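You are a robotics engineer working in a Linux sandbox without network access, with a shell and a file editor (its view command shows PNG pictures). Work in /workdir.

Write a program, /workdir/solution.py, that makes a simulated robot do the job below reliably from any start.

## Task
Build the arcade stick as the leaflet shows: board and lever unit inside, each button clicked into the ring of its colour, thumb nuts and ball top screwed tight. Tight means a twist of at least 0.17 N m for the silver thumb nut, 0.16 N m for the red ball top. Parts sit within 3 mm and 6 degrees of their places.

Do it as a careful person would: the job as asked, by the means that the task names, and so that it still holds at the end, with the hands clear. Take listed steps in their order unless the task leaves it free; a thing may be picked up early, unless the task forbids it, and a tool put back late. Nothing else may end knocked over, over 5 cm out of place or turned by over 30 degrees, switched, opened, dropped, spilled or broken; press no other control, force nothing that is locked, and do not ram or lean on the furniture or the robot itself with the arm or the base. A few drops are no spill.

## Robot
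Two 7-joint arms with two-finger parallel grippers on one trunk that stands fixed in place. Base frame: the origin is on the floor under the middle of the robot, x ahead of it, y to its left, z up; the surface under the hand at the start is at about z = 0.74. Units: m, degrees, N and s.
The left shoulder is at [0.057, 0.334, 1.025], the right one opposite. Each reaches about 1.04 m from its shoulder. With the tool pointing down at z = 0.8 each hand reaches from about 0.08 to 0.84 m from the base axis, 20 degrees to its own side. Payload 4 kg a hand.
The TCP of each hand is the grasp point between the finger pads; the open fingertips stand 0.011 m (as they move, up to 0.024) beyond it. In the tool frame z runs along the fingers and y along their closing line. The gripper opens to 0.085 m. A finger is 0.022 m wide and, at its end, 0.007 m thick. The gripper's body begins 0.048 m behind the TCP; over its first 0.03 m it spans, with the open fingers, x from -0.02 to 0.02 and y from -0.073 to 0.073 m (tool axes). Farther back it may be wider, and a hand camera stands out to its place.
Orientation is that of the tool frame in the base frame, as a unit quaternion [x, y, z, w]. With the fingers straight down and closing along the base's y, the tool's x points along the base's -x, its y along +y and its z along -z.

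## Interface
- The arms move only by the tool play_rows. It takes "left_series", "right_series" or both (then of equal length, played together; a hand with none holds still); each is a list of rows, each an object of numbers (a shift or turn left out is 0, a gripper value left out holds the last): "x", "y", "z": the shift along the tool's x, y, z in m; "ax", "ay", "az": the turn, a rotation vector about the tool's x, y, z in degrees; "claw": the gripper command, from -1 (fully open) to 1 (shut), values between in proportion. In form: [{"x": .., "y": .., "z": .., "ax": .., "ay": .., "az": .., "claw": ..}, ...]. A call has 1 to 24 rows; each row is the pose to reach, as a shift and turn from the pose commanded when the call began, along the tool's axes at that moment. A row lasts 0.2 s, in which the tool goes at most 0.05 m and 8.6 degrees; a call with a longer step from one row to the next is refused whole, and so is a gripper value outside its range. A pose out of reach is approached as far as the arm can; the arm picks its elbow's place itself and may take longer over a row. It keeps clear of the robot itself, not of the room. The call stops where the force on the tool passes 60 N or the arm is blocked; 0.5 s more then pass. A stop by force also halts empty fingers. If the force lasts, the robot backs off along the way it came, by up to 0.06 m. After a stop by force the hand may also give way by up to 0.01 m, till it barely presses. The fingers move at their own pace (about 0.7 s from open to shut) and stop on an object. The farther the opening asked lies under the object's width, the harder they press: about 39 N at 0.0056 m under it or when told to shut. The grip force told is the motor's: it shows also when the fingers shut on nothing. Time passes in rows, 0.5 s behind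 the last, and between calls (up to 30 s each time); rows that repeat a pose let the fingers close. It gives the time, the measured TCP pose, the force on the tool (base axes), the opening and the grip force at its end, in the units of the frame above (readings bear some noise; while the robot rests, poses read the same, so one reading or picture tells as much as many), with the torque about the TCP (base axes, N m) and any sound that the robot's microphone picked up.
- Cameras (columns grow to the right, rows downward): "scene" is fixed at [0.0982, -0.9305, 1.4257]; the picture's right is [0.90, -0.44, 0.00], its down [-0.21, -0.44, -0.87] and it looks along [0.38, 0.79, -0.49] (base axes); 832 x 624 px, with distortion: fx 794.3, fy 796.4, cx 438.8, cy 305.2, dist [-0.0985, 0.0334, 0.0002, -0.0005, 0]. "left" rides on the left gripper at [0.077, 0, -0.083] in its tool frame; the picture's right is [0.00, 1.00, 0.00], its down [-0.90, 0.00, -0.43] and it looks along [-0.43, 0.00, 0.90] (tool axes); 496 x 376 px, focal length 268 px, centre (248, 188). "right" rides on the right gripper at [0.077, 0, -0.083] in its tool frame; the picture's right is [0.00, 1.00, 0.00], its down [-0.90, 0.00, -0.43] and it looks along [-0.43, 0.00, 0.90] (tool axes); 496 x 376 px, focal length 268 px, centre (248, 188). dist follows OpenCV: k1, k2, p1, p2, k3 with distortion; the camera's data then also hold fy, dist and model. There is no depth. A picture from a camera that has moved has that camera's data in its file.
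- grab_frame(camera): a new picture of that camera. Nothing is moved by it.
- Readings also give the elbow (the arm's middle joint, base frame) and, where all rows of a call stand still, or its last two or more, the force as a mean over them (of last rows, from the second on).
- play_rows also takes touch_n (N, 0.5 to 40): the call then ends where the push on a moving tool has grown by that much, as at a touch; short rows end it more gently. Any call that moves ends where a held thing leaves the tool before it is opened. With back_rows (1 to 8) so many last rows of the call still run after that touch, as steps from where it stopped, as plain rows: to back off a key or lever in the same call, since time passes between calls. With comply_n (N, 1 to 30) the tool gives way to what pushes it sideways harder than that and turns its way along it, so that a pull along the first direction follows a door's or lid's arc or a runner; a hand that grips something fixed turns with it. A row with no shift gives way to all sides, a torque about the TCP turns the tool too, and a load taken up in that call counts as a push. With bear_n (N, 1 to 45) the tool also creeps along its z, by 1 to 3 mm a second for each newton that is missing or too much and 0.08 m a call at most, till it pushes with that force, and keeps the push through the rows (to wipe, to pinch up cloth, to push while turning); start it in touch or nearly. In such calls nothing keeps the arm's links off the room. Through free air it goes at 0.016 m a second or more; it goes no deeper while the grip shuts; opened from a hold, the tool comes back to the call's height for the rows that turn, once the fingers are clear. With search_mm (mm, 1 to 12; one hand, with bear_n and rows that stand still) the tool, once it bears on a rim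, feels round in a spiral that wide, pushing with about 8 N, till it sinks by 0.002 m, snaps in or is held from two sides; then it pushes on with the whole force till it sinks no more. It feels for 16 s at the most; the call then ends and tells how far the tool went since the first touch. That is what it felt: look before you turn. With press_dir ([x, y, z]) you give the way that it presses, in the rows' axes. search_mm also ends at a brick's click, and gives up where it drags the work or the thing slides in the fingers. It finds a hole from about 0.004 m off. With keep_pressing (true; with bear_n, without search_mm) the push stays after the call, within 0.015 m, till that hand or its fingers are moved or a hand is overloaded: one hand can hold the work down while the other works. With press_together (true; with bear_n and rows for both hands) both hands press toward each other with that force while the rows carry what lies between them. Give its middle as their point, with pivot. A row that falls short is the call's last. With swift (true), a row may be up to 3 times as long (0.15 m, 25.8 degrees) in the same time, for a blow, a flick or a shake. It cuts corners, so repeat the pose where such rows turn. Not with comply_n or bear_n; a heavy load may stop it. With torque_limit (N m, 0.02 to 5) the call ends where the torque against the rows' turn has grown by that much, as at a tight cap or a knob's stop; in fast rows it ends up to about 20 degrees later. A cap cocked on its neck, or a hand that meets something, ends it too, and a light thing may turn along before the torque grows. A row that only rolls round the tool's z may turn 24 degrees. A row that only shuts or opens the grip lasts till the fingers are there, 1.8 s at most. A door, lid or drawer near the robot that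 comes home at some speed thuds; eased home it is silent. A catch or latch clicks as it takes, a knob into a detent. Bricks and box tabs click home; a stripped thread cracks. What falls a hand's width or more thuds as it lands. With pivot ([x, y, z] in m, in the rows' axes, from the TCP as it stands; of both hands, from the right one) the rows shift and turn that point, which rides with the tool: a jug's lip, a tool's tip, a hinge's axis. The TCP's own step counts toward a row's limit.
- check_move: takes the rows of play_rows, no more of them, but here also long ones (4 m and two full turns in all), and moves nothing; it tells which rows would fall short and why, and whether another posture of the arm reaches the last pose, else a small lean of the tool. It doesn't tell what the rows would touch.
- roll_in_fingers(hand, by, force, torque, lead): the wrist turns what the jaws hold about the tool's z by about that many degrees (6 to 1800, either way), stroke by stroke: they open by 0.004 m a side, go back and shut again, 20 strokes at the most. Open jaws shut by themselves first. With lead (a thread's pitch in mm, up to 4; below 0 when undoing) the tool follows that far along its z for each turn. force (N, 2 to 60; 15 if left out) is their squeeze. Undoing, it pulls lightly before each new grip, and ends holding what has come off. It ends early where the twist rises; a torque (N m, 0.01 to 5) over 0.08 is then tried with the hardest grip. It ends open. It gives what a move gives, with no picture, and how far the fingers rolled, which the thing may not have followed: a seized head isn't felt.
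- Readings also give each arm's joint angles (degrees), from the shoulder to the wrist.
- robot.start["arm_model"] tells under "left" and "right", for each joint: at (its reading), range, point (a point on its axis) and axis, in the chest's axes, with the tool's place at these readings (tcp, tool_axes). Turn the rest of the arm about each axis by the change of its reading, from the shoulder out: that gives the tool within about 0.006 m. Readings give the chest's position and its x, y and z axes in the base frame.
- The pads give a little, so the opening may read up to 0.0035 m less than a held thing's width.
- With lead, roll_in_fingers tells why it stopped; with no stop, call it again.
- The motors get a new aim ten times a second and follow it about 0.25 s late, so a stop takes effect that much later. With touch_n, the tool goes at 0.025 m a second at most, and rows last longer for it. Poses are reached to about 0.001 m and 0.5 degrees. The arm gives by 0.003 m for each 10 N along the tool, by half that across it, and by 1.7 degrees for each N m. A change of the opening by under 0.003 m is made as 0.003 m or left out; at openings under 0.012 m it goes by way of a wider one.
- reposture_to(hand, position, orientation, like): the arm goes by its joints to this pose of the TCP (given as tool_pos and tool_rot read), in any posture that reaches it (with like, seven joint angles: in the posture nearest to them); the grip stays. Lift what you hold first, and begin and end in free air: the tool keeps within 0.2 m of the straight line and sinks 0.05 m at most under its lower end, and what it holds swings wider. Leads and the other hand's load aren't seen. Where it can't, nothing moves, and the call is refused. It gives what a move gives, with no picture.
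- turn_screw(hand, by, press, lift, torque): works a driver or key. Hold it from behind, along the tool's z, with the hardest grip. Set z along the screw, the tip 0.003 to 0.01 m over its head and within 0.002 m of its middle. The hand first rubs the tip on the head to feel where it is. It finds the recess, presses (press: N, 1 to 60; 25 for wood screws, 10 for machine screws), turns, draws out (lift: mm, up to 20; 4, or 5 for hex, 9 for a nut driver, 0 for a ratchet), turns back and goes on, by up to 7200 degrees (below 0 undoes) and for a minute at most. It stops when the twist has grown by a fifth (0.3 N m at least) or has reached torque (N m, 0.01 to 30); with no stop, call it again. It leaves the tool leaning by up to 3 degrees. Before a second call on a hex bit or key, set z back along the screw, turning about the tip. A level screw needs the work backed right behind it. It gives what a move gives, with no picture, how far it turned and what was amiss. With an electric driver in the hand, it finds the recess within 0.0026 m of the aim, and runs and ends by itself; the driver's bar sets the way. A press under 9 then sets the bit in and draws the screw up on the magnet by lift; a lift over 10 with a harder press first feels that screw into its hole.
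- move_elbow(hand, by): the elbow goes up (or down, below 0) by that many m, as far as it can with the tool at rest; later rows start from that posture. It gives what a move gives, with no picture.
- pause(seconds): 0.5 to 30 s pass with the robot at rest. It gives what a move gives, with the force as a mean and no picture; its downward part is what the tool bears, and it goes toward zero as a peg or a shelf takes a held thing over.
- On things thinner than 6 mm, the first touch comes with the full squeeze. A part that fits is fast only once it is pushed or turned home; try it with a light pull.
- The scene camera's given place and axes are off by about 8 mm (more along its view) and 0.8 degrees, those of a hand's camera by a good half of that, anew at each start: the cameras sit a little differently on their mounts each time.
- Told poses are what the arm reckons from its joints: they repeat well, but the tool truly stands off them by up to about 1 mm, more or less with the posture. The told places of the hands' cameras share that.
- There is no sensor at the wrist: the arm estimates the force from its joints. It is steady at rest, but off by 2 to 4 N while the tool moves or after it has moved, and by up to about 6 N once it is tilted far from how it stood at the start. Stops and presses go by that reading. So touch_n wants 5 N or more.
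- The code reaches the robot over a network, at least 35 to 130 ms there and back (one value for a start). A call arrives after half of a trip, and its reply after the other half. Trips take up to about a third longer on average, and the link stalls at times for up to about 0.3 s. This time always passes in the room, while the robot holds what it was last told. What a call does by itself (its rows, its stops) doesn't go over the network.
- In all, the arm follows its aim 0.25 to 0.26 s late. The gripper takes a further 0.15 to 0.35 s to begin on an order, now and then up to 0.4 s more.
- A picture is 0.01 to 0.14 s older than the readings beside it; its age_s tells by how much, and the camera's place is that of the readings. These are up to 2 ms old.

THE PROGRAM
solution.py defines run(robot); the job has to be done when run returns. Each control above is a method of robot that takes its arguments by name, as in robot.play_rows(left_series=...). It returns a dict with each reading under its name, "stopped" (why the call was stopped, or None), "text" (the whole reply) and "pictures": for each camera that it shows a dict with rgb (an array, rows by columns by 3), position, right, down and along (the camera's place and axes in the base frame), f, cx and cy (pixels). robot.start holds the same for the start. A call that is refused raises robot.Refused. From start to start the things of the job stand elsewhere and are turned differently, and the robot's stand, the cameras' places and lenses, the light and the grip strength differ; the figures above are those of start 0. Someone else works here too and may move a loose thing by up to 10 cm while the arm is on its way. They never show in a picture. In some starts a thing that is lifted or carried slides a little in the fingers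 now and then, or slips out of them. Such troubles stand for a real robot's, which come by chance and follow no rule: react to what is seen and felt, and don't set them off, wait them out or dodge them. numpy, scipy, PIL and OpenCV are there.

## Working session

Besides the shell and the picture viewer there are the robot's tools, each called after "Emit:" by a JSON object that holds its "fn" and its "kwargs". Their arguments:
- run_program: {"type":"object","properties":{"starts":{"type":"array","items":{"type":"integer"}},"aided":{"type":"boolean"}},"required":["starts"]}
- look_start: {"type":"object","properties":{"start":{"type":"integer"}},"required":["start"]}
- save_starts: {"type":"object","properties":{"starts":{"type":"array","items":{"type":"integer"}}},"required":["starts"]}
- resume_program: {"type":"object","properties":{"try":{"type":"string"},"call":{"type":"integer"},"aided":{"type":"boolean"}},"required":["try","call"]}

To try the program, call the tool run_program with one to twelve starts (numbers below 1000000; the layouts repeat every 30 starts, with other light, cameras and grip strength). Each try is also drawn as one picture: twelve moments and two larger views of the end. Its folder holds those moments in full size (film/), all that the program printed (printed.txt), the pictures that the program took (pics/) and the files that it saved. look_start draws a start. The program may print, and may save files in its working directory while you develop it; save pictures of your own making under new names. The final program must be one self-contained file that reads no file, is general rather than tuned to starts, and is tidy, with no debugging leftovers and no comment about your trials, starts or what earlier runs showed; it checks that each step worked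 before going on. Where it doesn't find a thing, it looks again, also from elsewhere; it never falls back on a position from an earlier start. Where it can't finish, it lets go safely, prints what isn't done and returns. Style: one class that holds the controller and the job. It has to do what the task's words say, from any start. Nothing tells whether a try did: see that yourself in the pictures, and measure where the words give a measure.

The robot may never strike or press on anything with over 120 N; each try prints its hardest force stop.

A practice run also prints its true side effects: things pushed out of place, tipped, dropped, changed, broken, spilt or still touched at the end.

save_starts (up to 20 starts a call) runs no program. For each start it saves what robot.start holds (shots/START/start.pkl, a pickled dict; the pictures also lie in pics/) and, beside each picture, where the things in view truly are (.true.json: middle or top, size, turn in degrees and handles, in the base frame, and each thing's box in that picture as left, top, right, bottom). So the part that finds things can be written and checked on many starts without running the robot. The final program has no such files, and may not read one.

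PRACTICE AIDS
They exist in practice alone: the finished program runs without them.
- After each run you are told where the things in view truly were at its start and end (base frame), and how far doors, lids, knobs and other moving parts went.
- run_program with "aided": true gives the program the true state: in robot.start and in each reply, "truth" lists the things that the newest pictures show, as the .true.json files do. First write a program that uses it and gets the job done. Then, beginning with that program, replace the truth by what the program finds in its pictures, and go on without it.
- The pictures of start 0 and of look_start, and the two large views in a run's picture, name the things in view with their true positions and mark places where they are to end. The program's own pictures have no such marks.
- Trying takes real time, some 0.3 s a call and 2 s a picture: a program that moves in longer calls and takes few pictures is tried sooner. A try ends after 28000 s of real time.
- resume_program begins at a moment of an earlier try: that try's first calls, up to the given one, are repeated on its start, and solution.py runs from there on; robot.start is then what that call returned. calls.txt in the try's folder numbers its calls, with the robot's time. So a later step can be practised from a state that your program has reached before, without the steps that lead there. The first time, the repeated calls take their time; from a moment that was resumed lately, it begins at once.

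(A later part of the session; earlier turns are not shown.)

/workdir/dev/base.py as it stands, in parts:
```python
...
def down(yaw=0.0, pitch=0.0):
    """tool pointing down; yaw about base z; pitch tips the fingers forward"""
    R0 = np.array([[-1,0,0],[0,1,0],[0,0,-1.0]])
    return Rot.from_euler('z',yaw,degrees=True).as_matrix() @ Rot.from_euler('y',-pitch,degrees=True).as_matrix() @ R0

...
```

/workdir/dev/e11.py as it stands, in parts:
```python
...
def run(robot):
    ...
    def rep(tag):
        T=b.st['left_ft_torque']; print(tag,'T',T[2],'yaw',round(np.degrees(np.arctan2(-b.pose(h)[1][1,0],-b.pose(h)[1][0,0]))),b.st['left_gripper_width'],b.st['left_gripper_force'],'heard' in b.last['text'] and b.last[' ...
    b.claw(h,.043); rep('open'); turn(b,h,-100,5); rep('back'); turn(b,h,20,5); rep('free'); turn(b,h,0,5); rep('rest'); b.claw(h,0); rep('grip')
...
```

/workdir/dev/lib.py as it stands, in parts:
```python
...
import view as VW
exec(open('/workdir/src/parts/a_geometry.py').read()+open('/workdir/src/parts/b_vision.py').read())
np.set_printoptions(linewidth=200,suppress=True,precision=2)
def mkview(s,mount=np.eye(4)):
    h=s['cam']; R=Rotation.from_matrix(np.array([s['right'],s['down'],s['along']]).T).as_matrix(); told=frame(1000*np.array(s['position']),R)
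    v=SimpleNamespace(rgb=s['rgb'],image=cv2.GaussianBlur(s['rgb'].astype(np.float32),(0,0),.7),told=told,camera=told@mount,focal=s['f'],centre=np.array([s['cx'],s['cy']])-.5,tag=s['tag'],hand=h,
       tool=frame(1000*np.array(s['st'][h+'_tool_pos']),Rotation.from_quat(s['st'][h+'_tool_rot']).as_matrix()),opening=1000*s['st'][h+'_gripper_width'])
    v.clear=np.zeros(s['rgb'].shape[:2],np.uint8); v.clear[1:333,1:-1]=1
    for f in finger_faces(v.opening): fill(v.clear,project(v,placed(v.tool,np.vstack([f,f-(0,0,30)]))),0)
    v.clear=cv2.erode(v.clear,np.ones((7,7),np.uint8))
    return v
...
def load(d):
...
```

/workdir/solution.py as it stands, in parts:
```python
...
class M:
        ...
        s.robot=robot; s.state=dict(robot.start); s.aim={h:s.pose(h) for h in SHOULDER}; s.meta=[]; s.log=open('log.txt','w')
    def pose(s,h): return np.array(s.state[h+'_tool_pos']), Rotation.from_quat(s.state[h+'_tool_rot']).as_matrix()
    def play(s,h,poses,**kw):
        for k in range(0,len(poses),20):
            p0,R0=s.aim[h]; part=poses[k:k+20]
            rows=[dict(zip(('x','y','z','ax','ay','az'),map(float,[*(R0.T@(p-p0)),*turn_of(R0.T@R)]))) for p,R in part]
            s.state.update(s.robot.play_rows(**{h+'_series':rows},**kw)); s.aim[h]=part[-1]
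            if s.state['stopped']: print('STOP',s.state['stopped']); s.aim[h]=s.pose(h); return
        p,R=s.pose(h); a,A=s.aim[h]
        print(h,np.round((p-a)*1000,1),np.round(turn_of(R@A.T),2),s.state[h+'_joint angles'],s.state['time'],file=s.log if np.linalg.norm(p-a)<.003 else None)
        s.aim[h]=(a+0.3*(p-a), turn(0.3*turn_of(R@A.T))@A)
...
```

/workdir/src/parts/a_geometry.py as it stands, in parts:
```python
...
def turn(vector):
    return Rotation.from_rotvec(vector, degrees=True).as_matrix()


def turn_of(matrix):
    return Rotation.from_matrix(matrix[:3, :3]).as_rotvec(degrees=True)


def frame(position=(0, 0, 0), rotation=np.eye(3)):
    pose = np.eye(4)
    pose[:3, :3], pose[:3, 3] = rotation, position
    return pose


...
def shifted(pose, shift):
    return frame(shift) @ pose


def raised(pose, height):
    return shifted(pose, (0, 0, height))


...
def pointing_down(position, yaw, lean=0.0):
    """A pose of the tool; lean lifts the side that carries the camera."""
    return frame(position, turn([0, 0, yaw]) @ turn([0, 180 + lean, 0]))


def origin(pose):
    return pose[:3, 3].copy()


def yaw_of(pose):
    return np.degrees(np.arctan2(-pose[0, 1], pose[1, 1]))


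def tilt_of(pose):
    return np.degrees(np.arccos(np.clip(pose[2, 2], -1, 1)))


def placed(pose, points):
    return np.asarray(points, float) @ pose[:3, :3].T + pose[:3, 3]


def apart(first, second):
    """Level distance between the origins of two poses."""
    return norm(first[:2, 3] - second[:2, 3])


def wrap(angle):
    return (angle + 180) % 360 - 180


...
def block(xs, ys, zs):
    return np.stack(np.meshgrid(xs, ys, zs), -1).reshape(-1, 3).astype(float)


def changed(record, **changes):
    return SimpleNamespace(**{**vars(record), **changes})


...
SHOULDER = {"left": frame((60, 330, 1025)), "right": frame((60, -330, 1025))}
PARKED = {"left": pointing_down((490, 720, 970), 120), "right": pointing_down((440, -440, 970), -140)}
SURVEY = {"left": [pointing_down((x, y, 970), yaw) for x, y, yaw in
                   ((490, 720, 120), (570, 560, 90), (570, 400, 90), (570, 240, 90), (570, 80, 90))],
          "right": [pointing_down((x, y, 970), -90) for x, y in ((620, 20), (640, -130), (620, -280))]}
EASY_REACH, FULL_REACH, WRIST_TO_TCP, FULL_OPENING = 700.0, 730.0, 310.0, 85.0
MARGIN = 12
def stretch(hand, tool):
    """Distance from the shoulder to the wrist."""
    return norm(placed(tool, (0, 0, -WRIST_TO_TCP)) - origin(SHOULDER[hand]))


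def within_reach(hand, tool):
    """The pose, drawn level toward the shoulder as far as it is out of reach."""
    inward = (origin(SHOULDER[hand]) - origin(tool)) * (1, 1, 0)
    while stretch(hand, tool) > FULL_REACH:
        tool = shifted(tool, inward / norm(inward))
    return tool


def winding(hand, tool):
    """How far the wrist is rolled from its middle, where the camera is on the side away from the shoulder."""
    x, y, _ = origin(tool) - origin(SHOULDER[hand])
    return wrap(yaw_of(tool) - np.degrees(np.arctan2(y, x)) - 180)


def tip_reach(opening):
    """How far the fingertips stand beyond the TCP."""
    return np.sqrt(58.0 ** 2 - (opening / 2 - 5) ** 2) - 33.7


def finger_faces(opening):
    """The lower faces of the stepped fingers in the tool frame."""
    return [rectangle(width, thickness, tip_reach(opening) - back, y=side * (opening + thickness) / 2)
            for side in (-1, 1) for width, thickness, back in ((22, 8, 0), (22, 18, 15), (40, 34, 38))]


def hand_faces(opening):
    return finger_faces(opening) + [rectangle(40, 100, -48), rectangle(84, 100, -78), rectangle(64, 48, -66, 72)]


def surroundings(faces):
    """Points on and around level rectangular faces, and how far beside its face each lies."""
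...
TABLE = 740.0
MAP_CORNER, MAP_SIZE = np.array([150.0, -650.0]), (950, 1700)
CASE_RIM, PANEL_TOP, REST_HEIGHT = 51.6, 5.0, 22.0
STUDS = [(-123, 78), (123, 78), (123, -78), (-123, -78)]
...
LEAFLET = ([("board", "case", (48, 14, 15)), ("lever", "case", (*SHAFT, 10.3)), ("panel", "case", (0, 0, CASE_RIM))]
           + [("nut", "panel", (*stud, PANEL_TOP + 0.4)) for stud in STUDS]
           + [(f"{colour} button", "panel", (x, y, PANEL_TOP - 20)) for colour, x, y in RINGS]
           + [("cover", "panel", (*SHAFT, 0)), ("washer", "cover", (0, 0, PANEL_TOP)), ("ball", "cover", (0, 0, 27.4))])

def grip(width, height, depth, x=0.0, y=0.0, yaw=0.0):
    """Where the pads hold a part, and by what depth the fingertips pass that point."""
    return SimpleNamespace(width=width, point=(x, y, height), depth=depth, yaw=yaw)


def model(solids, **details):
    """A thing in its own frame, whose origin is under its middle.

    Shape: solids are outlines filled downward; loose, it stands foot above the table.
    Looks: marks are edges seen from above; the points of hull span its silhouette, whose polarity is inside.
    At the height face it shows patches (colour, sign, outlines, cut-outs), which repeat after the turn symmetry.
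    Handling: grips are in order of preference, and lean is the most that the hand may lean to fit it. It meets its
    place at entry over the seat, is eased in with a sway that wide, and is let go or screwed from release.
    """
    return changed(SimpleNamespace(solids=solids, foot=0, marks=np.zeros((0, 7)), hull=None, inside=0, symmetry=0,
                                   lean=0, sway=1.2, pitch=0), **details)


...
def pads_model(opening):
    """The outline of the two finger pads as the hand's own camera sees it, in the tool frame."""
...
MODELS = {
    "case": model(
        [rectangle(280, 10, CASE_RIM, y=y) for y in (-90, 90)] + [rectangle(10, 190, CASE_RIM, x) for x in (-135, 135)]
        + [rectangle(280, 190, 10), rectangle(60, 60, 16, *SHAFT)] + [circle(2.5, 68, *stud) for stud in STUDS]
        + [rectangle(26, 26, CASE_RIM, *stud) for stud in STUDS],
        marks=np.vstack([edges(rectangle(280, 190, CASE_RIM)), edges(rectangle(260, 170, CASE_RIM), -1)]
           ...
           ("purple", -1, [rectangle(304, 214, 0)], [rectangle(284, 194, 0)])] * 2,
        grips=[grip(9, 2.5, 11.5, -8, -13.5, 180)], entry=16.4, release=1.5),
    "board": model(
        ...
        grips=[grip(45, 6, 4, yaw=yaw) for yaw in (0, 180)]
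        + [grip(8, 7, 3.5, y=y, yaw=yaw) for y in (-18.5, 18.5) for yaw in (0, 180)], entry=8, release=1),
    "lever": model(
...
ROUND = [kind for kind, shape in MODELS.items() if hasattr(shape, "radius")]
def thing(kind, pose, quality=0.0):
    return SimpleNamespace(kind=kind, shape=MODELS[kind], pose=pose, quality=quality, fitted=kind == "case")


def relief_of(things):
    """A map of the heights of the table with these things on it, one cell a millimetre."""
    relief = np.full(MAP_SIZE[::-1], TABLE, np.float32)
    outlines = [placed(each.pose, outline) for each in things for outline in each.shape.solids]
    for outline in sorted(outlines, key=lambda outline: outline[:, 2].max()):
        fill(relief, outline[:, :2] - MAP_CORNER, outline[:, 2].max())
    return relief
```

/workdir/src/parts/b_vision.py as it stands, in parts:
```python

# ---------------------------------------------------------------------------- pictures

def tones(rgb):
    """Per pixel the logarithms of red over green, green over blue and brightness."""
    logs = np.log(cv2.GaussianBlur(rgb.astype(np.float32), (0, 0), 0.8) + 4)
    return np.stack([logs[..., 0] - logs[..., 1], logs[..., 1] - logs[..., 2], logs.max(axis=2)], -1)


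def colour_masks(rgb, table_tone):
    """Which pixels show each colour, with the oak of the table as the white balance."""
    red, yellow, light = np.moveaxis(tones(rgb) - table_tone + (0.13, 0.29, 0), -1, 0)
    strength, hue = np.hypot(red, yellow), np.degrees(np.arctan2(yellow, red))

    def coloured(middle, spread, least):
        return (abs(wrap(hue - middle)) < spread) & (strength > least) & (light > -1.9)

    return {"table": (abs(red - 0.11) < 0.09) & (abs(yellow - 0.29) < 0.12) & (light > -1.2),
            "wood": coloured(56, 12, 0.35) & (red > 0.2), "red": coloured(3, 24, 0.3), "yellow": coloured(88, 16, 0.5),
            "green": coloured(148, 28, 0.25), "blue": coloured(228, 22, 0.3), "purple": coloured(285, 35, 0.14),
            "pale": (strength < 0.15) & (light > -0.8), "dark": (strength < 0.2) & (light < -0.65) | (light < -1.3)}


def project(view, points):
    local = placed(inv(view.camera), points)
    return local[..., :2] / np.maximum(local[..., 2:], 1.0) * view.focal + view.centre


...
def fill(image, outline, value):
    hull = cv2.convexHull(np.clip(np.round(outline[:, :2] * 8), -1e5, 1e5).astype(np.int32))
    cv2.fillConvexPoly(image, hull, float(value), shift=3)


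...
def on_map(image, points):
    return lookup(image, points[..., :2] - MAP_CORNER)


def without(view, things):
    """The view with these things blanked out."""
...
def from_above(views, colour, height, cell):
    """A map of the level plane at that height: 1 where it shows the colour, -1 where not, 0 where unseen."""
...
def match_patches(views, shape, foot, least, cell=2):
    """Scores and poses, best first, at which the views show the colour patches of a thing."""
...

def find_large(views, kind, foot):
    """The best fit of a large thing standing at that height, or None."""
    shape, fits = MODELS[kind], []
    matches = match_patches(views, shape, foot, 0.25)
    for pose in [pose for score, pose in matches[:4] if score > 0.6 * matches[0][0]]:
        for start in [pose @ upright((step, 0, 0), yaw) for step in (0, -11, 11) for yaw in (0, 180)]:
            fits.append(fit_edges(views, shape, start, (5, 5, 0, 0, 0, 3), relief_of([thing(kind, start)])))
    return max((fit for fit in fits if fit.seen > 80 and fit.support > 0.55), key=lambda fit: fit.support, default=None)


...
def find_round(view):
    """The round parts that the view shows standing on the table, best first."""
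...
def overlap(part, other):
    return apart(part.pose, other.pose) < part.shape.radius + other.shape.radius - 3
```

```bash
cd /workdir && python - <<'E'
s=open('src/parts/a_geometry.py').read()
s=s.replace('''def grip(width, height, depth, x=0.0, y=0.0, yaw=0.0):
    """Where the pads hold a part, and by what depth the fingertips pass that point."""
    return SimpleNamespace(width=width, point=(x, y, height), depth=depth, yaw=yaw)
''','''def grip(width, height, depth, x=0.0, y=0.0, yaw=0.0, slack=14.0, cost=0.0):
    """Where the pads hold a part, by what depth the fingertips pass that point, and how far they open for it."""
    return SimpleNamespace(width=width, point=(x, y, height), depth=depth, yaw=yaw, opening=width + slack, cost=cost)
''')
s=s.replace('grip(9, 2.5, 11.5, -8, -13.5, 180)]','grip(9, 2.5, 11.5, -8, -13.5, 180, slack=23)]')
s=s.replace('''        + [grip(8, 7, 3.5, y=y, yaw=yaw) for y in (-18.5, 18.5) for yaw in (0, 180)], entry=8, release=1),''','''        + [grip(8, 7, 3.5, *place, slack=9, cost=6 + abs(place[0]) / 9)
           for place in block((-18, 0, 18), (-18.5, 18.5), (0, 180))], entry=8, release=1),''')
s=s.replace('Handling: grips are in order of preference, and lean','Handling: it is taken by one of its grips, and lean')
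open('src/parts/a_geometry.py','w').write(s)
v=open('src/parts/b_vision.py').read()
v=v.replace('''def colour_masks(''','''def table_tone_of(views):
    pixels = np.vstack([tones(view.rgb)[view.rgb.max(axis=2) < 250] for view in views])
    warmth = pixels[:, 0] + pixels[:, 1]
    return np.median(pixels[(warmth > 0.25) & (warmth < 0.9) & (pixels[:, 2] > 4.6)], axis=0)


def colour_masks(''')
v=v.replace('''def find_large(''','''def mount_from_pads(views):
    """The shift of a hand's camera from its told place, from where it sees the fingers against a bright ground."""
    view = changed(views[0], image=np.minimum(np.max([view.image for view in views], axis=0), 127),
                   clear=np.ones_like(views[0].clear), camera=views[0].told)
    return fit_edges([view], pads_model(view.opening), view.tool, (0,) * 6, None, (24, 20, 16, 10, 6, 4, 3, 2, 2),
                     (5, 5, 8, 0, 0, 0)).mount


def find_large(''')
open('src/parts/b_vision.py','w').write(v)
E
cat > src/parts/c_class.py <<'E'


# ---------------------------------------------------------------------------- the controller and the job


class Builder:
    """Works with one hand at a time. Whatever goes wrong raises RuntimeError, and the step is tried again."""

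    def __init__(self, robot):
        self.robot, self.readings = robot, dict(robot.start)
        self.hand = "left"
        self.aim = self.tool()
        self.mount = dict.fromkeys(SHOULDER, np.eye(4))
        self.table_tone = dict.fromkeys(SHOULDER, np.zeros(3))
        self.things = []
        self.table_top = self.workplace = self.held = None
        self.heard_snap = False

    # ------------------------------------------------------------------------ moving

    def reading(self, name):
        return np.array(self.readings[f"{self.hand}_{name}"])

    def tool(self):
        return frame(1000 * self.reading("tool_pos"), Rotation.from_quat(self.reading("tool_rot")).as_matrix())

    def opening(self):
        return 1000 * self.reading("gripper_width")

    def play(self, steps, opening=None, **options):
        """Plays steps, each a shift and a turn from the present aim, and tells whether the last was reached."""
        claw = {} if opening is None else {"claw": float(np.clip(1 - 2 * opening / FULL_OPENING, -1, 1))}
        rows = [dict(zip(("x", "y", "z", "ax", "ay", "az"), step), **claw)
                for step in np.divide(steps, (1000, 1000, 1000, 1, 1, 1)).tolist()]
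        self.readings.update(self.robot.play_rows(**{f"{self.hand}_series": rows}, **options))
        self.heard_snap |= "snap" in self.readings["text"]
        self.aim = self.aim @ frame(steps[-1][:3], turn(steps[-1][3:]))
        miss = inv(self.aim) @ self.tool()
        reached = not self.readings["stopped"] and norm(origin(miss)) < 4 and norm(turn_of(miss)) < 4
        if not reached or "bear_n" in options:
            self.aim = self.tool()
        if self.held and self.opening() < self.held.grip.width - 4:
            part, self.held = self.held.part, None
            self.miss(part, "slipped out of the fingers")
        return reached

    def follow(self, poses, opening=None, **options):
        for first in range(0, len(poses), 21):
            steps = [inv(self.aim) @ pose for pose in poses[first:first + 21]]
            if not self.play([(*origin(step), *turn_of(step)) for step in steps], opening, **options):
                return False
        return True

    def line(self, start, goal, step):
        """Poses along a straight way, on which the wrist rolls the way round that its joint allows."""
        joint = self.reading("joint angles")[6] * (1 if self.hand == "right" else -1)
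        roll = winding(self.hand, goal) - joint - wrap(winding(self.hand, start) - joint)
        roll += wrap(yaw_of(goal) - yaw_of(start) - roll)
        lean = turn_of(inv(upright((0, 0, 0), roll) @ start) @ goal)
        shift = origin(goal) - origin(start)
        count = 1 + int(max(norm(shift) / step, np.hypot(roll, norm(lean)) / 8.2))
        return [frame(origin(start) + share * shift, turn([0, 0, share * roll]) @ start[:3, :3] @ turn(share * lean))
                for share in np.arange(1, count + 1) / count]

    def move(self, goal, step=30, **options):
        return self.follow(self.line(self.aim, goal, step), **options)

    def rise(self, height):
        self.move(within_reach(self.hand, raised(self.aim, height)))

    def travel(self, goal, opening=None):
        """Goes up as far as the hand and its load need to clear everything, then across, then down."""
        goal = within_reach(self.hand, goal)
        points = surroundings(hand_faces(self.opening()) + finger_faces(opening or 0))[0]
        if self.held:
            outline = np.vstack(self.held.part.shape.solids) * (1, 1, 0)
            points = np.vstack([points, placed(self.held.pose, surroundings([outline])[0])])
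        relief, height = self.relief(), max(self.aim[2, 3], goal[2, 3])
        for pose in [self.aim, *self.line(self.aim, goal, MARGIN)]:
            under = placed(pose, points)
            height = max(height, pose[2, 3] + MARGIN + (np.maximum(on_map(relief, under), TABLE + 35) - under[:, 2]).max())
        if height > self.aim[2, 3] + 3:
            self.rise(height - self.aim[2, 3])
        above = within_reach(self.hand, raised(goal, height - goal[2, 3]))
        if not self.follow(self.line(self.aim, above, 40) + self.line(above, goal, 30) + [goal], opening):
            raise RuntimeError(f"the {self.hand} hand was held up on its way")
        miss = inv(self.aim) @ self.tool()
        self.aim = self.aim @ frame(0.3 * origin(miss), turn(0.3 * turn_of(miss)))

    def set_fingers(self, opening):
        self.play([(0,) * 6], opening)

    def roll(self, angle, pitch=0.0, **options):
        """Rolls the wrist, clockwise seen from above, and follows a thread of that pitch."""
        shares = np.linspace(0, 1, int(abs(angle) / 24) + 2)[1:]
        return self.play(np.outer(shares, (0, 0, pitch * angle / 360, 0, 0, angle)), **options)

    def twist(self):
        """The torque against a clockwise roll, as a mean at rest."""
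        self.play([(0,) * 6] * 2)
        return self.reading("ft_torque")[2]

    def use(self, hand):
        if hand != self.hand:
            self.travel(PARKED[self.hand])
            self.hand = hand
            self.aim = self.tool()

    # ------------------------------------------------------------------------ looking

    def look(self):
        self.readings.update(self.robot.grab_frame(camera=self.hand))
        picture = self.readings["pictures"][self.hand]
        axes = Rotation.from_matrix(np.transpose([picture[axis] for axis in ("right", "down", "along")])).as_matrix()
        return self.calibrated(SimpleNamespace(
            rgb=picture["rgb"], image=cv2.GaussianBlur(picture["rgb"].astype(np.float32), (0, 0), 0.7),
            told=frame(1000 * np.array(picture["position"]), axes), focal=picture["f"],
            centre=np.array([picture["cx"], picture["cy"]]) - 0.5, tool=self.tool(), opening=self.opening()))

    def calibrated(self, view):
        """The view with the camera's true place, the colours, and the pixels that the hand leaves clear."""
        view = changed(view, camera=view.told @ self.mount[self.hand],
                       masks=colour_masks(view.rgb, self.table_tone[self.hand]))
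        clear = np.zeros(view.rgb.shape[:2], np.uint8)
        clear[1:-43, 1:-1] = 1
        for face in finger_faces(view.opening):
            fill(clear, project(view, placed(view.tool, np.vstack([face, face - (0, 0, 30)]))), 0)
        return changed(view, clear=cv2.erode(clear, np.ones((7, 7), np.uint8)))

    def look_from(self, poses):
        views = []
        for pose in poses:
            self.travel(pose, FULL_OPENING)
            views.append(self.look())
        return views

    def look_around(self, place, height):
        """Views of a place from three sides."""
        above = within_reach(self.hand, pointing_down((*place[:2, 3], TABLE + height), 0))
        return self.look_from([pointing_down(origin(above), roll - winding(self.hand, above)) for roll in (-100, 0, 100)])

    def survey(self, hand, roll=0):
        self.use(hand)
        return self.look_from([pose @ upright((0, 0, 0), roll if hand == "right" else -roll) for pose in SURVEY[hand]])

    def known(self, kind):
        return next((each for each in self.things if each.kind == kind), None)

    def loose(self, *kinds):
        return [each for each in self.things if each.kind in kinds and not each.fitted]

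    def base(self):
        """The thing by which the assembly is located: the case, or the panel once it covers the case."""
        panel = self.known("panel")
        return panel if panel.fitted else self.known("case")

    def relief(self, part=None):
        """The map of heights without the part that is held or to be taken."""
        part = self.held.part if self.held else part
        return relief_of([each for each in self.things if each is not part])

    def update(self, moved, pose):
        """Notes a thing's pose; what is fitted together moves together."""
        change = pose @ inv(moved.pose)
        for each in self.things:
            if each is moved or each.fitted and moved.fitted:
                each.pose = change @ each.pose

    def miss(self, part, how):
        """Gives up on where a thing is, so that it is looked for again."""
        part.quality = 0
        if part.kind in ROUND:
            self.things = [each for each in self.things if each is not part]
        raise RuntimeError(f"the {part.kind} {how}")

    def note_large(self, views):
        for kind in ("panel", "case", "board", "lever"):
            known = self.known(kind)
            if known and known.quality:
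                continue
            others = [each for each in self.things if each is not known and not (known and known.fitted and each.fitted)]
            foot = known.pose[2, 3] if known and known.fitted else TABLE + MODELS[kind].foot
            fit = find_large([without(view, others) for view in views], kind, foot)
            if fit and known:
                self.update(known, fit.pose)
                known.quality = fit.support
            elif fit:
                self.things.append(thing(kind, fit.pose, fit.support))

    def note_round(self, view):
        """Brings the loose round parts up to date, and returns those that the view shows."""
        shown = []
        for part in find_round(without(view, [each for each in self.things if each.kind not in (*ROUND, "spool")])):
            rival = next((other for other in self.loose(*ROUND) if overlap(part, other)), None)
            if not rival:
                self.things.append(part)
            elif rival.kind == part.kind or rival.quality < part.quality:
                vars(rival).update(vars(part), quality=max(rival.quality, part.quality))
            shown.append(rival or part)
        return shown

    def take_stock(self, views):
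        self.note_large(views)
        for view in views:
            self.note_round(view)

    def find(self, kind):
        """The nearest loose part of that kind; where none is known, both hands search the table from other sides."""
        wanted = max(1, sum(step[0] == kind for step in LEAFLET)
                     - sum(each.kind == kind and each.fitted for each in self.things))
        searches = [(hand, roll) for roll in (0, 170, 85) for hand in ("left", "right")]
        while not any(part.quality for part in self.loose(kind)):
            if not searches:
                raise LookupError(f"no {kind} is to be seen")
            self.take_stock(self.survey(*searches.pop(0)))
        surest = sorted(self.loose(kind), key=lambda part: -part.quality)[:wanted]
        return min(surest, key=lambda part: apart(part.pose, SHOULDER["left"]))

    def confirm(self, each, view, freedom):
        """Corrects a thing's pose from a close view."""
        fit = fit_edges([view], each.shape, each.pose, freedom, self.relief(each if each.kind in ROUND else None),
                        (10, 7, 5, 3, 2, 1.5))
        if fit.seen < 15 or fit.support < 0.5:
            self.miss(each, "is not where it was")
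        self.update(each, fit.pose)

    def hold_has_kept(self, view):
        """Measures the part in the fingers and tells whether it still sits as it did."""
        held = self.held
        freedom = (2, 2, 0, 0, 0, 0) if held.part.kind in ROUND else (2, 1, 1, 1, 3, 1)
        fit = fit_edges([changed(view, camera=inv(view.tool) @ view.camera)], held.part.shape, held.pose, freedom)
        slide = inv(held.pose) @ fit.pose
        held.pose = fit.pose
        if fit.support < 0.4:
            raise RuntimeError(f"the {held.part.kind} sits askew in the fingers")
        return norm(origin(slide)) < 1.2 and norm(turn_of(slide)) < 2

    # ------------------------------------------------------------------------ handling

    def choose(self, hand, options, part):
        """Of options with a tool pose, an opening and a cost, the reachable one that leaves the hand most room."""
        relief, hands, scored = self.relief(part), {}, []
        for option in options:
            far, wound = stretch(hand, raised(option.tool, 30)), winding(hand, option.tool)
            if far > FULL_REACH or abs(wound) > 160:
                continue
            if option.opening not in hands:
                hands[option.opening] = surroundings(hand_faces(option.opening))
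            points, gaps = hands[option.opening]
            points = placed(option.tool, points)
            touched = gaps[on_map(relief, points) > points[:, 2]]
            room = touched.min(initial=MARGIN)
            effort = max(far - EASY_REACH, 0) / 5 + abs(wound - winding(hand, self.aim)) / 150
            if room > 0:
                scored.append((room - len(touched) / 200 - effort - option.cost, option))
        return max(scored, key=lambda pair: pair[0], default=(0, None))[1]

    def grasp_for(self, hand, part, most_lean):
        options = [SimpleNamespace(tool=part.pose @ pointing_down(grip.point, grip.yaw + yaw, lean)
                                   @ frame((0, 0, grip.depth - tip_reach(grip.width))),
                                   opening=grip.opening, cost=grip.cost + lean / 2, grip=grip)
                   for grip in part.shape.grips for lean in range(0, most_lean + 1, 5)
                   for yaw in range(0, 360, 10 if part.kind in ROUND else 360)]
        return self.choose(hand, options, part)

    def take_hold(self, part, most_lean):
        """Looks at the part from high and from close above, then closes the fingers on it."""
        kind = part.kind
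        for height in (100, 35):
            grasp = self.grasp_for(self.hand, part, most_lean)
            if not grasp:
                raise RuntimeError(f"there is no room to take the {kind}")
            self.travel(raised(grasp.tool, height), grasp.opening)
            view, relative = self.look(), inv(part.pose) @ grasp.tool
            if kind in ROUND and height == 100:
                if not any(each is part for each in self.note_round(view)):
                    self.miss(part, "is not where it was")
                if part.kind != kind:
                    raise RuntimeError(f"what seemed a {kind} is a {part.kind}")
            else:
                self.confirm(part, view, (4, 4, 0, 0, 0, 0 if kind in ROUND else 2))
        tool = part.pose @ relative
        self.move(within_reach(self.hand, raised(tool, 28)))
        if not self.move(tool, 5, touch_n=8):
            raise RuntimeError(f"the fingers met something by the {kind}")
        self.set_fingers(grasp.grip.width - 8)
        if abs(self.opening() - grasp.grip.width) > 3:
            self.set_fingers(grasp.opening)
            raise RuntimeError(f"the fingers missed the {kind}")
        self.held = SimpleNamespace(part=part, grip=grasp.grip, pose=inv(self.tool()) @ part.pose)
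        self.hold_has_kept(self.look())

    def let_go(self):
        held, self.held = self.held, None
        self.update(held.part, self.tool() @ held.pose)
        self.set_fingers(held.grip.opening - 5)
        self.rise(40)

    def placing(self, place):
        """The turn and lift over a place with which the hand has room to let go of its part there."""
        options = [SimpleNamespace(tool=place @ spin @ inv(self.held.pose), opening=self.held.grip.opening - 5,
                                   cost=3 * spin[2, 3], spin=spin)
                   for yaw in range(0, 360, self.held.part.shape.symmetry or 10)
                   for spin in (upright((0, 0, lift), yaw) for lift in (0, 2, 4))]
        option = self.choose(self.hand, options, self.held.part)
        if not option:
            raise RuntimeError(f"there is no room to place the {self.held.part.kind}")
        return option.spin

    def set_down(self, place):
        part = self.held.part
        place = place @ upright((0, 0, 0), yaw_of(self.placing(raised(place, 1))))
        tool = place @ inv(self.held.pose)
        self.travel(raised(tool, 25))
        self.move(raised(tool, 0.7), 4, touch_n=7)
        self.let_go()
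        part.pose = place

    def free_spot(self, near):
        """A roomy place on the table that both the left hand and the hand at work reach with ease."""
        taken = np.maximum(self.relief(), relief_of([thing("case", self.workplace)])) > TABLE
        room = cv2.distanceTransform(np.uint8(self.table_top & ~taken), cv2.DIST_L2, 5)
        spots = block(*(MAP_CORNER[k] + np.arange(0, MAP_SIZE[k], 5) for k in (0, 1)), [TABLE])
        score = np.minimum(on_map(room, spots), 55) - norm(spots - origin(near), axis=1) / 30
        for hand in ("left", self.hand):
            score -= np.maximum(norm((spots - origin(SHOULDER[hand]))[:, :2], axis=1) + 15 - EASY_REACH, 0)
        return frame(spots[score.argmax()])

    def bring_over(self, part):
        """Moves a round part to a free spot, with the hand that is nearer to it."""
        self.use(min(SHOULDER, key=lambda hand: apart(part.pose, SHOULDER[hand])))
        self.take_hold(part, 35)
        self.set_down(self.free_spot(part.pose))

    def uncover(self, part):
        """Sets the panel over on its rest, away from a part that it overhangs."""
        rest = self.known("rest").pose
        end = np.sign(origin(inv(rest) @ part.pose)[0])
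        self.use("left")
        self.take_hold(self.find("panel"), 0)
        self.set_down(rest @ frame((-55 * end, 0, REST_HEIGHT)))
        self.take_stock(self.look_around(rest @ frame((130 * end, 0, 0)), 150))

    def fetch(self, kind):
        part = self.find(kind)
        if kind in ROUND and not self.grasp_for("left", part, part.shape.lean):
            self.bring_over(part)
        self.use("left")
        self.take_hold(part, part.shape.lean)
        return part

    # ------------------------------------------------------------------------ fitting

    def ease_in(self, tool, shape, sway):
        """Lowers the held part to the tool pose, swaying it in a spiral through the entry of its place."""
        entry = raised(tool, shape.entry - shape.release)
        self.move(raised(entry, 12))
        if not self.move(raised(entry, 0.5), 4, touch_n=8):
            return False
        if sway:
            shares = np.linspace(0, 1, int(18 * sway) + 1)[1:]
            self.follow([shifted(entry, (*sway * np.sin(np.pi * share) * np.array([np.cos(k), np.sin(k)]), 0.5 - 3 * share))
                         for k, share in enumerate(shares)])
        return self.move(tool, 3, touch_n=7)

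    def insert(self, carrier, offset):
        """Brings the held part into its place on the carrier, down to where it can be let go or screwed."""
        part, shape = self.held.part, self.held.part.shape
        place = raised(frame(offset), shape.release)
        spin = self.placing(carrier.pose @ place)
        shape = changed(shape, release=shape.release + spin[2, 3])
        for sway in (shape.sway, 2.3):
            self.travel(raised(carrier.pose @ place @ spin @ inv(self.held.pose), shape.entry - shape.release + 40))
            view = self.look()
            if not self.hold_has_kept(view) and part.kind in ROUND:
                raise RuntimeError(f"the {part.kind} slid in the fingers")
            if part.kind != "panel":
                in_hand = changed(part, pose=view.tool @ self.held.pose)
                self.confirm(self.base(), without(view, [in_hand]), (2, 2, 0.3, 0, 0, 0.5))
            if self.ease_in(carrier.pose @ place @ spin @ inv(self.held.pose), shape, sway):
                if self.hold_has_kept(self.look()):
                    return
                if part.kind in ROUND:
                    break
        raise RuntimeError(f"the {part.kind} does not go into its place")

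    def check_seat(self, part, seat):
        """Looks whether a part that was let go lies in its seat."""
        self.travel(raised(self.aim, 40), FULL_OPENING)
        view = self.look()
        fit = fit_edges([view], part.shape, seat, (2, 2, 2, 3, 3, 2), self.relief(), (12, 8, 5, 3, 2, 1.5))
        error = inv(seat) @ fit.pose
        if fit.support < 0.5:
            self.miss(part, "is not in its seat")
        if norm(origin(error)) > 2.5 or norm(turn_of(error)) > 2.5:
            part.pose = fit.pose
            raise RuntimeError(f"the {part.kind} is not down in its seat")
        part.pose = upright((*fit.pose[:2, 3], seat[2, 3]), yaw_of(fit.pose))

    def place(self, kind, carrier, offset):
        self.heard_snap = False
        part = self.fetch(kind)
        self.insert(carrier, offset)
        seat = upright(placed(carrier.pose, offset), yaw_of(self.aim @ self.held.pose))
        if part.shape.pitch:
            self.held = None
        else:
            self.let_go()
        part.pose = seat
        if kind not in ROUND:
            self.check_seat(part, seat)
        part.fitted = True
        return part

    def screw_tight(self, part):
        """Turns the part down stroke by stroke till it binds, then on in small steps till the twist is ample."""
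        width = part.shape.grips[0].width
        for _ in range(14):
            free = self.roll(winding(self.hand, self.aim) + 150, part.shape.pitch, torque_limit=0.3)
            self.set_fingers(width + 8)
            self.roll(-min(150 - winding(self.hand, self.aim), 360 if free else 90))
            idle = 0 if free else self.twist()
            self.set_fingers(width - 8)
            twists = [0]
            while not free and len(twists) < 11:
                self.roll(8)
                twists.append(self.twist() - idle)
                if min(twists[-2:]) > TIGHT:
                    self.set_fingers(width + 8)
                    self.rise(40)
                    return
        raise LookupError(f"the {part.kind} does not get tight")

    def click_in(self, button):
        """Presses the button with the shut fingers till it is heard to snap home."""
        over = pointing_down(placed(button.pose, (0, 0, 34 + tip_reach(0))), yaw_of(self.aim))
        for force in (35, 45, 45):
            self.travel(over, 0)
            self.play([(0,) * 6] * 8, bear_n=force)
            self.move(raised(over, 20))
            if self.heard_snap:
                return
        raise LookupError(f"the {button.kind} does not click in")

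    def draw_case_near(self):
        """Slides the case to the workplace by the holes of its panel, after clearing the way."""
        case, panel = self.known("case"), self.known("panel")
        if apart(case.pose, self.workplace) < 6:
            return
        for part in self.loose(*ROUND):
            now, then = (norm(np.maximum(abs(origin(inv(pose) @ part.pose))[:2] - (140, 95), 0))
                         for pose in (case.pose, self.workplace))
            if then < min(now, 28) and part.kind != "washer":
                self.bring_over(part)
        self.use("left")
        self.take_hold(panel, 0)
        shift = (origin(self.workplace) - origin(case.pose)) * (1, 1, 0)
        goal = shifted(panel.pose, shift)
        self.move(shifted(self.aim, shift), 4)
        self.let_go()
        self.update(panel, goal)
        self.travel(raised(self.aim, 60), FULL_OPENING)
        self.confirm(panel, self.look(), (5, 5, 0, 0, 0, 3))

    # ------------------------------------------------------------------------ the job

    def calibrate(self, hand):
        """Surveys the hand's side of the table, and learns from it the colour cast and the place of its camera."""
        views = self.survey(hand)
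        self.table_tone[hand], self.mount[hand] = table_tone_of(views), mount_from_pads(views)
        return [self.calibrated(view) for view in views]

    def calibrate_on_panel(self, views):
        """Finds the panel, and from three views of it how the left camera is turned on its mount."""
        shape = MODELS["panel"]
        for roll in (170, 85, 0):
            for _, pose in match_patches(views, shape, TABLE + shape.foot, 0.2)[:1]:
                views = views + self.look_around(pose, 125)
                fit = fit_edges(views, shape, pose, (5, 5, 0, 0, 0, 2), None, (12, 8, 6, 4, 3, 2, 1.5), (2, 2, 2, 1, 1, 1))
                if fit.support > 0.8:
                    self.mount["left"] = self.mount["left"] @ fit.mount
                    self.things += [thing("panel", fit.pose, fit.support), thing("rest", raised(fit.pose, -shape.foot))]
                    return [self.calibrated(view) for view in views]
            views = self.survey("left", roll)
        raise LookupError("no panel is to be seen")

    def get_bearings(self):
        right = self.calibrate("right")
        left = self.calibrate_on_panel(self.calibrate("left"))
        self.note_large(left)
        for roll in (170, 85):
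            if not self.known("case"):
                self.note_large(self.survey("left", roll))
        case = self.known("case")
        if not case:
            raise LookupError("no case is to be seen")
        views = [without(view, self.things) for view in right + left]
        leaflets = [pose for _, pose in match_patches(views, MODELS["leaflet"], TABLE, 0.55, 5) if abs(yaw_of(pose)) < 45]
        self.things += [thing("leaflet", pose) for pose in leaflets[:1]]
        bare = np.uint8(from_above(views, "table", TABLE, 1) > 0)
        self.table_top = cv2.morphologyEx(cv2.medianBlur(bare, 9), cv2.MORPH_CLOSE, np.ones((61, 61), np.uint8)) > 0
        for view in views:
            self.note_round(view)
        self.things.append(thing("spool", frame((*self.find("washer").pose[:2, 3], TABLE))))
        stud = max((case.pose @ frame((*stud, 0)) for stud in STUDS), key=lambda pose: apart(pose, SHOULDER["left"]))
        far = apart(stud, SHOULDER["left"])
        haul = max(0, min(far - 685, 45), far - 712)
        self.workplace = shifted(case.pose, (origin(SHOULDER["left"]) - origin(stud)) * (1, 1, 0) * haul / far)

    def persist(self, action, *arguments):
        """Does an action; after trouble it puts back what is held, looks around and does it again."""
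        scene = None
        for _ in range(7):
            try:
                if self.held:
                    self.set_down(self.held.part.pose)
                if scene is not None:
                    self.take_stock(self.look_around(scene, 200))
                return action(*arguments)
            except RuntimeError as trouble:
                print(f"Trying again: {trouble}.")
                scene = self.tool()
        raise LookupError("the trouble does not pass")

    def do_step(self, kind, carrier, offset):
        if kind == "board":
            board = self.known("board")
            if not board or not self.grasp_for("left", board, 0):
                self.persist(self.uncover, board or self.known("case"))
        part = self.persist(self.place, kind, self.known(carrier), offset)
        if part.shape.pitch:
            self.screw_tight(part)
        elif kind.endswith("button"):
            self.persist(self.click_in, part)
        elif kind == "panel":
            self.persist(self.draw_case_near)

    def withdraw(self):
        """Puts back what is held, lets go and takes the hand clear."""
        try:
            if self.held:
                self.set_down(self.held.part.pose)
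            self.set_fingers(self.opening() + 8)
            self.travel(PARKED[self.hand])
        except (RuntimeError, self.robot.Refused) as trouble:
            print(f"The hand is not parked: {trouble}.")

    def build(self):
        steps = list(LEAFLET)
        try:
            self.get_bearings()
            while steps:
                self.do_step(*steps[0])
                del steps[0]
            print("The arcade stick is built.")
        except (RuntimeError, LookupError, self.robot.Refused) as trouble:
            print(f"Stopped: {trouble}. Not done: {', '.join(step[0] for step in steps)}.")
        self.withdraw()


def run(robot):
    Builder(robot).build()
E
cat > dev/tail.py <<'E'


# ---- dev tail
import sys as _sys, pickle as _pickle, time as _time, os as _os, traceback as _tb
np.set_printoptions(linewidth=200,suppress=True,precision=2)
class _Proxy:
    def __init__(s,r,n=0): s._r=r; s.n=n; s.start=r.start; s.Refused=r.Refused
    def __getattr__(s,k):
        f=getattr(s._r,k)
        def g(**kw):
            s.n+=1
            try: return f(**kw)
            except Exception as e: _log('EXC',k,repr(e)); raise
        return g
_B=None; _LOG=None
def _log(*a): print(f"{_B.robot.n} {_B.readings['time']:.0f}s",*a,file=_LOG,flush=True)
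def _stack():
    f=_sys._getframe(2); out=[]
    while f and f.f_code.co_name not in('persist','build','run'):
        if f.f_code.co_name not in('follow','play','<genexpr>','do_step'): out.append(f.f_code.co_name)
        f=f.f_back
    return '/'.join(out[::-1])
_fit_edges=fit_edges
def fit_edges(views,shape,pose,*a,**k):
    r=_fit_edges(views,shape,pose,*a,**k); st=_stack()
    if 'find_' not in st: _log('  FIT',st,'d',origin(r.pose)-origin(pose),'r',turn_of(r.pose@inv(pose)),'at',origin(r.pose),f'yaw {yaw_of(r.pose):.2f} n {r.seen} sup {r.support:.2f}',*(('mount',origin(r.mount),turn_of(r.mount)) if origin(r.mount).any() else ()))
    return r
_print=print
def print(*a,**k):
    if 'file' not in k: _log('PRINT',*a); _print(f"[{_B.robot.n} {_B.readings['time']:.0f}s]",*a)
    else: _print(*a,**k)
class Dev(Builder):
    def play(s,steps,opening=None,**o):
        goal=s.aim@frame(steps[-1][:3],turn(steps[-1][3:]))
        try: return super().play(steps,opening,**o)
        finally:
            t=s.tool(); heard=[l for l in s.readings['text'].split('\n') if 'heard' in l]
            _log(s.hand[0],_stack(),len(steps),np.round(origin(t),1),f'y{yaw_of(t):.0f} l{180-tilt_of(t):.0f} e',np.round(origin(t)-origin(goal),1),'F',s.reading('force'),'Tz',s.reading('ft_torque')[2],f"w{s.opening():.1f} g{s.reading('gripper_force'):.0f} J{s.reading('joint angles')[6]:.0f}",*heard,*(['STOP',s.readings['stopped']] if s.readings['stopped'] else []))
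    def look(s):
        v=super().look(); n=s.robot.n
        _pickle.dump(dict(png=cv2.imencode('.png',v.rgb)[1],view={k:x for k,x in vars(v).items() if k not in('rgb','image','masks','clear')},state=s.state(False),stack=_stack(),truth=s.readings.get('truth')),open(f'v/{n:04d}.pkl','wb'))
        return v
    def state(s,full=True):
        d={k:v for k,v in vars(s).items() if k not in('robot','readings','things','held','table_top')}
        d['things']=[{k:v for k,v in vars(t).items() if k!='shape'} for t in s.things]
        d['held']=s.held and {**vars(s.held),'part':[t is s.held.part for t in s.things].index(True)}
        if full: d['table_top']=s.table_top; d['readings']={k:v for k,v in s.readings.items() if k!='pictures'}
        return d
    def restore(s,d):
        vars(s).update(d); s.things=[SimpleNamespace(**t,shape=MODELS[t['kind']]) for t in d['things']]
        if d['held']: s.held=SimpleNamespace(**{**d['held'],'part':s.things[d['held']['part']]})
    def do_step(s,*step):
        k=_ALL.index(step); _log('STEP',k,*step,f'real {_time.time()-_T0:.0f}'); _pickle.dump((s.robot.n,s.state()),open(f'step{k}.pkl','wb'))
        return super().do_step(*step)
_ALL=list(LEAFLET); _T0=_time.time(); STEPS=None; RESUME=None
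def run(robot):
    global _B,_LOG
    _LOG=open('log.txt','w'); _os.makedirs('v',exist_ok=True)
    if STEPS is not None: LEAFLET[:]=[_ALL[k] for k in STEPS]
    if RESUME:
        n,d=_pickle.load(open(f'/workdir/runs/{RESUME[0]}/step{RESUME[1]}.pkl','rb'))
        _B=Dev.__new__(Dev); _B.robot=_Proxy(robot,n); _B.restore(d); _B.get_bearings=lambda:None; LEAFLET[:]=[x for x in LEAFLET if _ALL.index(x)>=RESUME[1]]
    else: _B=Dev(_Proxy(robot))
    try: _B.build()
    except Exception: _log(_tb.format_exc()); _print(_tb.format_exc()[-500:])
    _log('END',f'real {_time.time()-_T0:.0f}')
E
cat > mk.sh <<'E'
#!/bin/bash
# mk.sh final | mk.sh dev "extra python"
cd /workdir; cat src/parts/a_geometry.py > /tmp/s.py; echo >> /tmp/s.py; cat src/parts/b_vision.py src/parts/c_class.py >> /tmp/s.py
if [ "$1" = dev ]; then cat dev/tail.py >> /tmp/s.py; echo "$2" >> /tmp/s.py; fi
python -m py_compile /tmp/s.py && cp /tmp/s.py solution.py; wc -l solution.py
E
chmod +x mk.sh; ./mk.sh dev "STEPS=[0,1,2,3,7,9,17,18,19]"; df -h /workdir | tail -1; du -sh runs
```

```text
1158 solution.py
/dev/vda        252G  1.9G   80G   3% /
367M	runs
```

```bash
cd /workdir && sed -i 's/^CASE_RIM, PANEL_TOP, REST_HEIGHT = 51.6, 5.0, 22.0/&\nTIGHT = 0.3  # N m: what the task asks, and a reserve for the noise of the reading/' src/parts/a_geometry.py && ./mk.sh dev "STEPS=[0,1,2]" && python -m pyflakes solution.py 2>&1 | head
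```

```text
1159 solution.py
python3.13: No module named pyflakes
```

Emit:
{"fn": "run_program", "kwargs": {"starts": [0,33,34]}}

```text
start 0: the program ran to its end; ended at 320 s after 182 calls; force stops 0; side effects: none; picture: runs/020_start0/film.png
truly, at the start (base frame, m): arcade stick case middle [0.662, 0.246, 0.774], turned -95.0 degrees; encoder board middle [0.542, 0.486, 0.745], turned 58.0 degrees; lever unit middle [0.551, 0.667, 0.78], turned -63.0 degrees; top panel middle [0.732, 0.568, 0.764], turned -90.0 degrees; shaft cover middle [0.524, 0.012, 0.754], turned -73.0 degrees; dust washer middle [0.688, -0.016, 0.754], turned -90.0 degrees; silver thumb nut middle [0.501, 0.394, 0.746], turned 180.0 degrees; silver thumb nut middle [0.498, 0.074, 0.746], turned 87.0 degrees; silver thumb nut middle [0.479, 0.028, 0.746], turned -56.0 degrees; silver thumb nut middle [0.679, 0.07, 0.746], turned 117.0 degrees; red arcade button middle [0.532, 0.321, 0.755], turned 169.0 degrees; yellow arcade button middle [0.426, -0.041, 0.755], turned 93.0 degrees; green arcade button middle [0.636, -0.278, 0.755], turned -26.0 degrees; blue arcade button middle [0.538, -0.034, 0.755], turned 177.0 degrees; red arcade button middle [0.501, 0.143, 0.755], turned 158.0 degrees; yellow arcade button middle [0.491, -0.264, 0.755], turned 13.0 degrees
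truly, at the end (base frame, m): arcade stick case middle [0.662, 0.246, 0.774], turned -95.0 degrees; encoder board middle [0.672, 0.197, 0.76], turned -96.0 degrees; lever unit middle [0.547, 0.784, 0.78], turned -55.0 degrees; top panel middle [0.732, 0.568, 0.764], turned -90.0 degrees; shaft cover middle [0.524, 0.012, 0.754], turned -73.0 degrees; silver thumb nut middle [0.501, 0.394, 0.746], turned 180.0 degrees; silver thumb nut middle [0.498, 0.074, 0.746], turned 87.0 degrees; silver thumb nut middle [0.479, 0.028, 0.746], turned -56.0 degrees; silver thumb nut middle [0.679, 0.07, 0.746], turned 117.0 degrees; red arcade button middle [0.532, 0.321, 0.755], turned 169.0 degrees; yellow arcade button middle [0.426, -0.041, 0.755], turned 93.0 degrees; green arcade button middle [0.636, -0.278, 0.755], turned -26.0 degrees; blue arcade button middle [0.538, -0.034, 0.755], turned 177.0 degrees; red arcade button middle [0.501, 0.143, 0.755], turned 158.0 degrees; yellow arcade button middle [0.491, -0.264, 0.755], turned 13.0 degrees; green arcade button middle [0.665, -0.117, 0.755], turned 12.0 degrees
[57 100s] Trying again: the case is not where it was.
[71 128s] Trying again: the lever is not where it was.
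[87 154s] Trying again: the lever slipped out of the fingers.
[105 183s] Trying again: the case is not where it was.
[128 224s] Trying again: the case is not where it was.
[151 264s] Trying again: the case is not where it was.
[174 305s] Trying again: the case is not where it was.
[174 305s] Stopped: the trouble does not pass. Not done: lever, panel.

start 33: the program ran to its end; ended at 226 s after 76 calls; force stops 0; side effects: none; picture: runs/020_start33/film.png
truly, at the start (base frame, m): arcade stick case middle [0.68, 0.147, 0.774], turned -99.0 degrees; encoder board middle [0.645, 0.35, 0.745], turned 5.0 degrees; lever unit middle [0.615, 0.727, 0.78], turned 26.0 degrees; top panel middle [0.694, 0.474, 0.764], turned -111.0 degrees; shaft cover middle [0.435, -0.091, 0.754], turned 98.0 degrees; dust washer middle [0.714, -0.065, 0.754], turned -106.0 degrees; silver thumb nut middle [0.653, -0.077, 0.746], turned -34.0 degrees; silver thumb nut middle [0.549, 0.259, 0.746], turned -17.0 degrees; silver thumb nut middle [0.426, -0.014, 0.746], turned -105.0 degrees; silver thumb nut middle [0.535, 0.084, 0.746], turned -113.0 degrees; red arcade button middle [0.475, -0.155, 0.755], turned -81.0 degrees; yellow arcade button middle [0.795, -0.182, 0.755], turned -117.0 degrees; green arcade button middle [0.486, 0.16, 0.755], turned -168.0 degrees; blue arcade button middle [0.518, -0.27, 0.755], turned -76.0 degrees; red arcade button middle [0.446, 0.092, 0.755], turned 155.0 degrees; yellow arcade button middle [0.49, -0.054, 0.755], turned 49.0 degrees
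truly, at the end (base frame, m): arcade stick case middle [0.68, 0.147, 0.774], turned -99.0 degrees; encoder board middle [0.645, 0.35, 0.745], turned 5.0 degrees; lever unit middle [0.615, 0.727, 0.78], turned 26.0 degrees; top panel middle [0.694, 0.474, 0.764], turned -111.0 degrees; silver thumb nut middle [0.549, 0.259, 0.746], turned -17.0 degrees; silver thumb nut middle [0.426, -0.014, 0.746], turned -105.0 degrees; silver thumb nut middle [0.535, 0.084, 0.746], turned -113.0 degrees; yellow arcade button middle [0.795, -0.182, 0.755], turned -117.0 degrees; green arcade button middle [0.486, 0.16, 0.755], turned -168.0 degrees; red arcade button middle [0.446, 0.092, 0.755], turned 155.0 degrees; green arcade button middle [0.432, -0.212, 0.755], turned 170.0 degrees; wooden panel rest middle [0.705, 0.5, 0.751], turned -111.0 degrees
[27 64s] Trying again: the left hand was held up on its way.
[33 86s] Trying again: the left hand was held up on its way.
[41 110s] Trying again: the left hand was held up on its way.
[47 133s] Trying again: the left hand was held up on its way.
[55 157s] Trying again: the left hand was held up on its way.
[61 179s] Trying again: the left hand was held up on its way.
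[69 203s] Trying again: the left hand was held up on its way.
[69 203s] Stopped: the trouble does not pass. Not done: board, lever, panel.
[76 226s] The hand is not parked: the left hand was held up on its way.

start 34: the program ran to its end; ended at 294 s after 137 calls; force stops 0; side effects: none; picture: runs/020_start34/film.png
truly, at the start (base frame, m): arcade stick case middle [0.588, 0.114, 0.774], turned 90.0 degrees; encoder board middle [0.451, 0.378, 0.745], turned 64.0 degrees; lever unit middle [0.482, 0.512, 0.78], turned -168.0 degrees; top panel middle [0.639, 0.464, 0.764], turned -100.0 degrees; shaft cover middle [0.51, -0.075, 0.754], turned -151.0 degrees; dust washer middle [0.648, -0.14, 0.754], turned -70.0 degrees; silver thumb nut middle [0.606, 0.355, 0.746], turned 121.0 degrees; silver thumb nut middle [0.411, 0.1, 0.746], turned 82.0 degrees; silver thumb nut middle [0.75, 0.246, 0.746], turned 146.0 degrees; silver thumb nut middle [0.441, -0.084, 0.746], turned -170.0 degrees; red arcade button middle [0.431, -0.159, 0.755], turned -80.0 degrees; yellow arcade button middle [0.414, -0.016, 0.755], turned -107.0 degrees; green arcade button middle [0.482, -0.263, 0.755], turned -18.0 degrees; blue arcade button middle [0.406, -0.239, 0.755], turned 62.0 degrees; red arcade button middle [0.792, -0.264, 0.755], turned -74.0 degrees; yellow arcade button middle [0.574, -0.088, 0.755], turned -138.0 degrees
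truly, at the end (base frame, m): arcade stick case middle [0.588, 0.114, 0.774], turned 90.0 degrees; encoder board middle [0.574, 0.161, 0.76], turned 90.0 degrees; lever unit middle [0.597, 0.036, 0.79], turned 90.0 degrees; top panel middle [0.639, 0.464, 0.764], turned -100.0 degrees; shaft cover middle [0.51, -0.075, 0.754], turned -151.0 degrees; dust washer middle [0.648, -0.14, 0.754], turned -70.0 degrees; silver thumb nut middle [0.606, 0.355, 0.746], turned 121.0 degrees; silver thumb nut middle [0.411, 0.1, 0.746], turned 82.0 degrees; silver thumb nut middle [0.75, 0.246, 0.746], turned 146.0 degrees; red arcade button middle [0.431, -0.159, 0.755], turned -80.0 degrees; green arcade button middle [0.482, -0.263, 0.755], turned -18.0 degrees; blue arcade button middle [0.406, -0.239, 0.755], turned 62.0 degrees; red arcade button middle [0.792, -0.264, 0.755], turned -74.0 degrees; yellow arcade button middle [0.574, -0.088, 0.755], turned -138.0 degrees; green arcade button middle [0.474, -0.337, 0.755], turned 147.0 degrees; blue arcade button middle [0.566, -0.299, 0.755], turned 120.0 degrees
[87 141s] Trying again: the left hand was held up on its way.
[90 154s] Trying again: the left hand was held up on its way.
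[103 184s] Trying again: the left hand was held up on its way.
[109 206s] Trying again: the left hand was held up on its way.
[117 228s] Trying again: the left hand was held up on its way.
[123 250s] Trying again: the left hand was held up on its way.
[131 272s] Trying again: the left hand was held up on its way.
[131 272s] Stopped: the trouble does not pass. Not done: panel.
[137 294s] The hand is not parked: the left hand was held up on its way.
```

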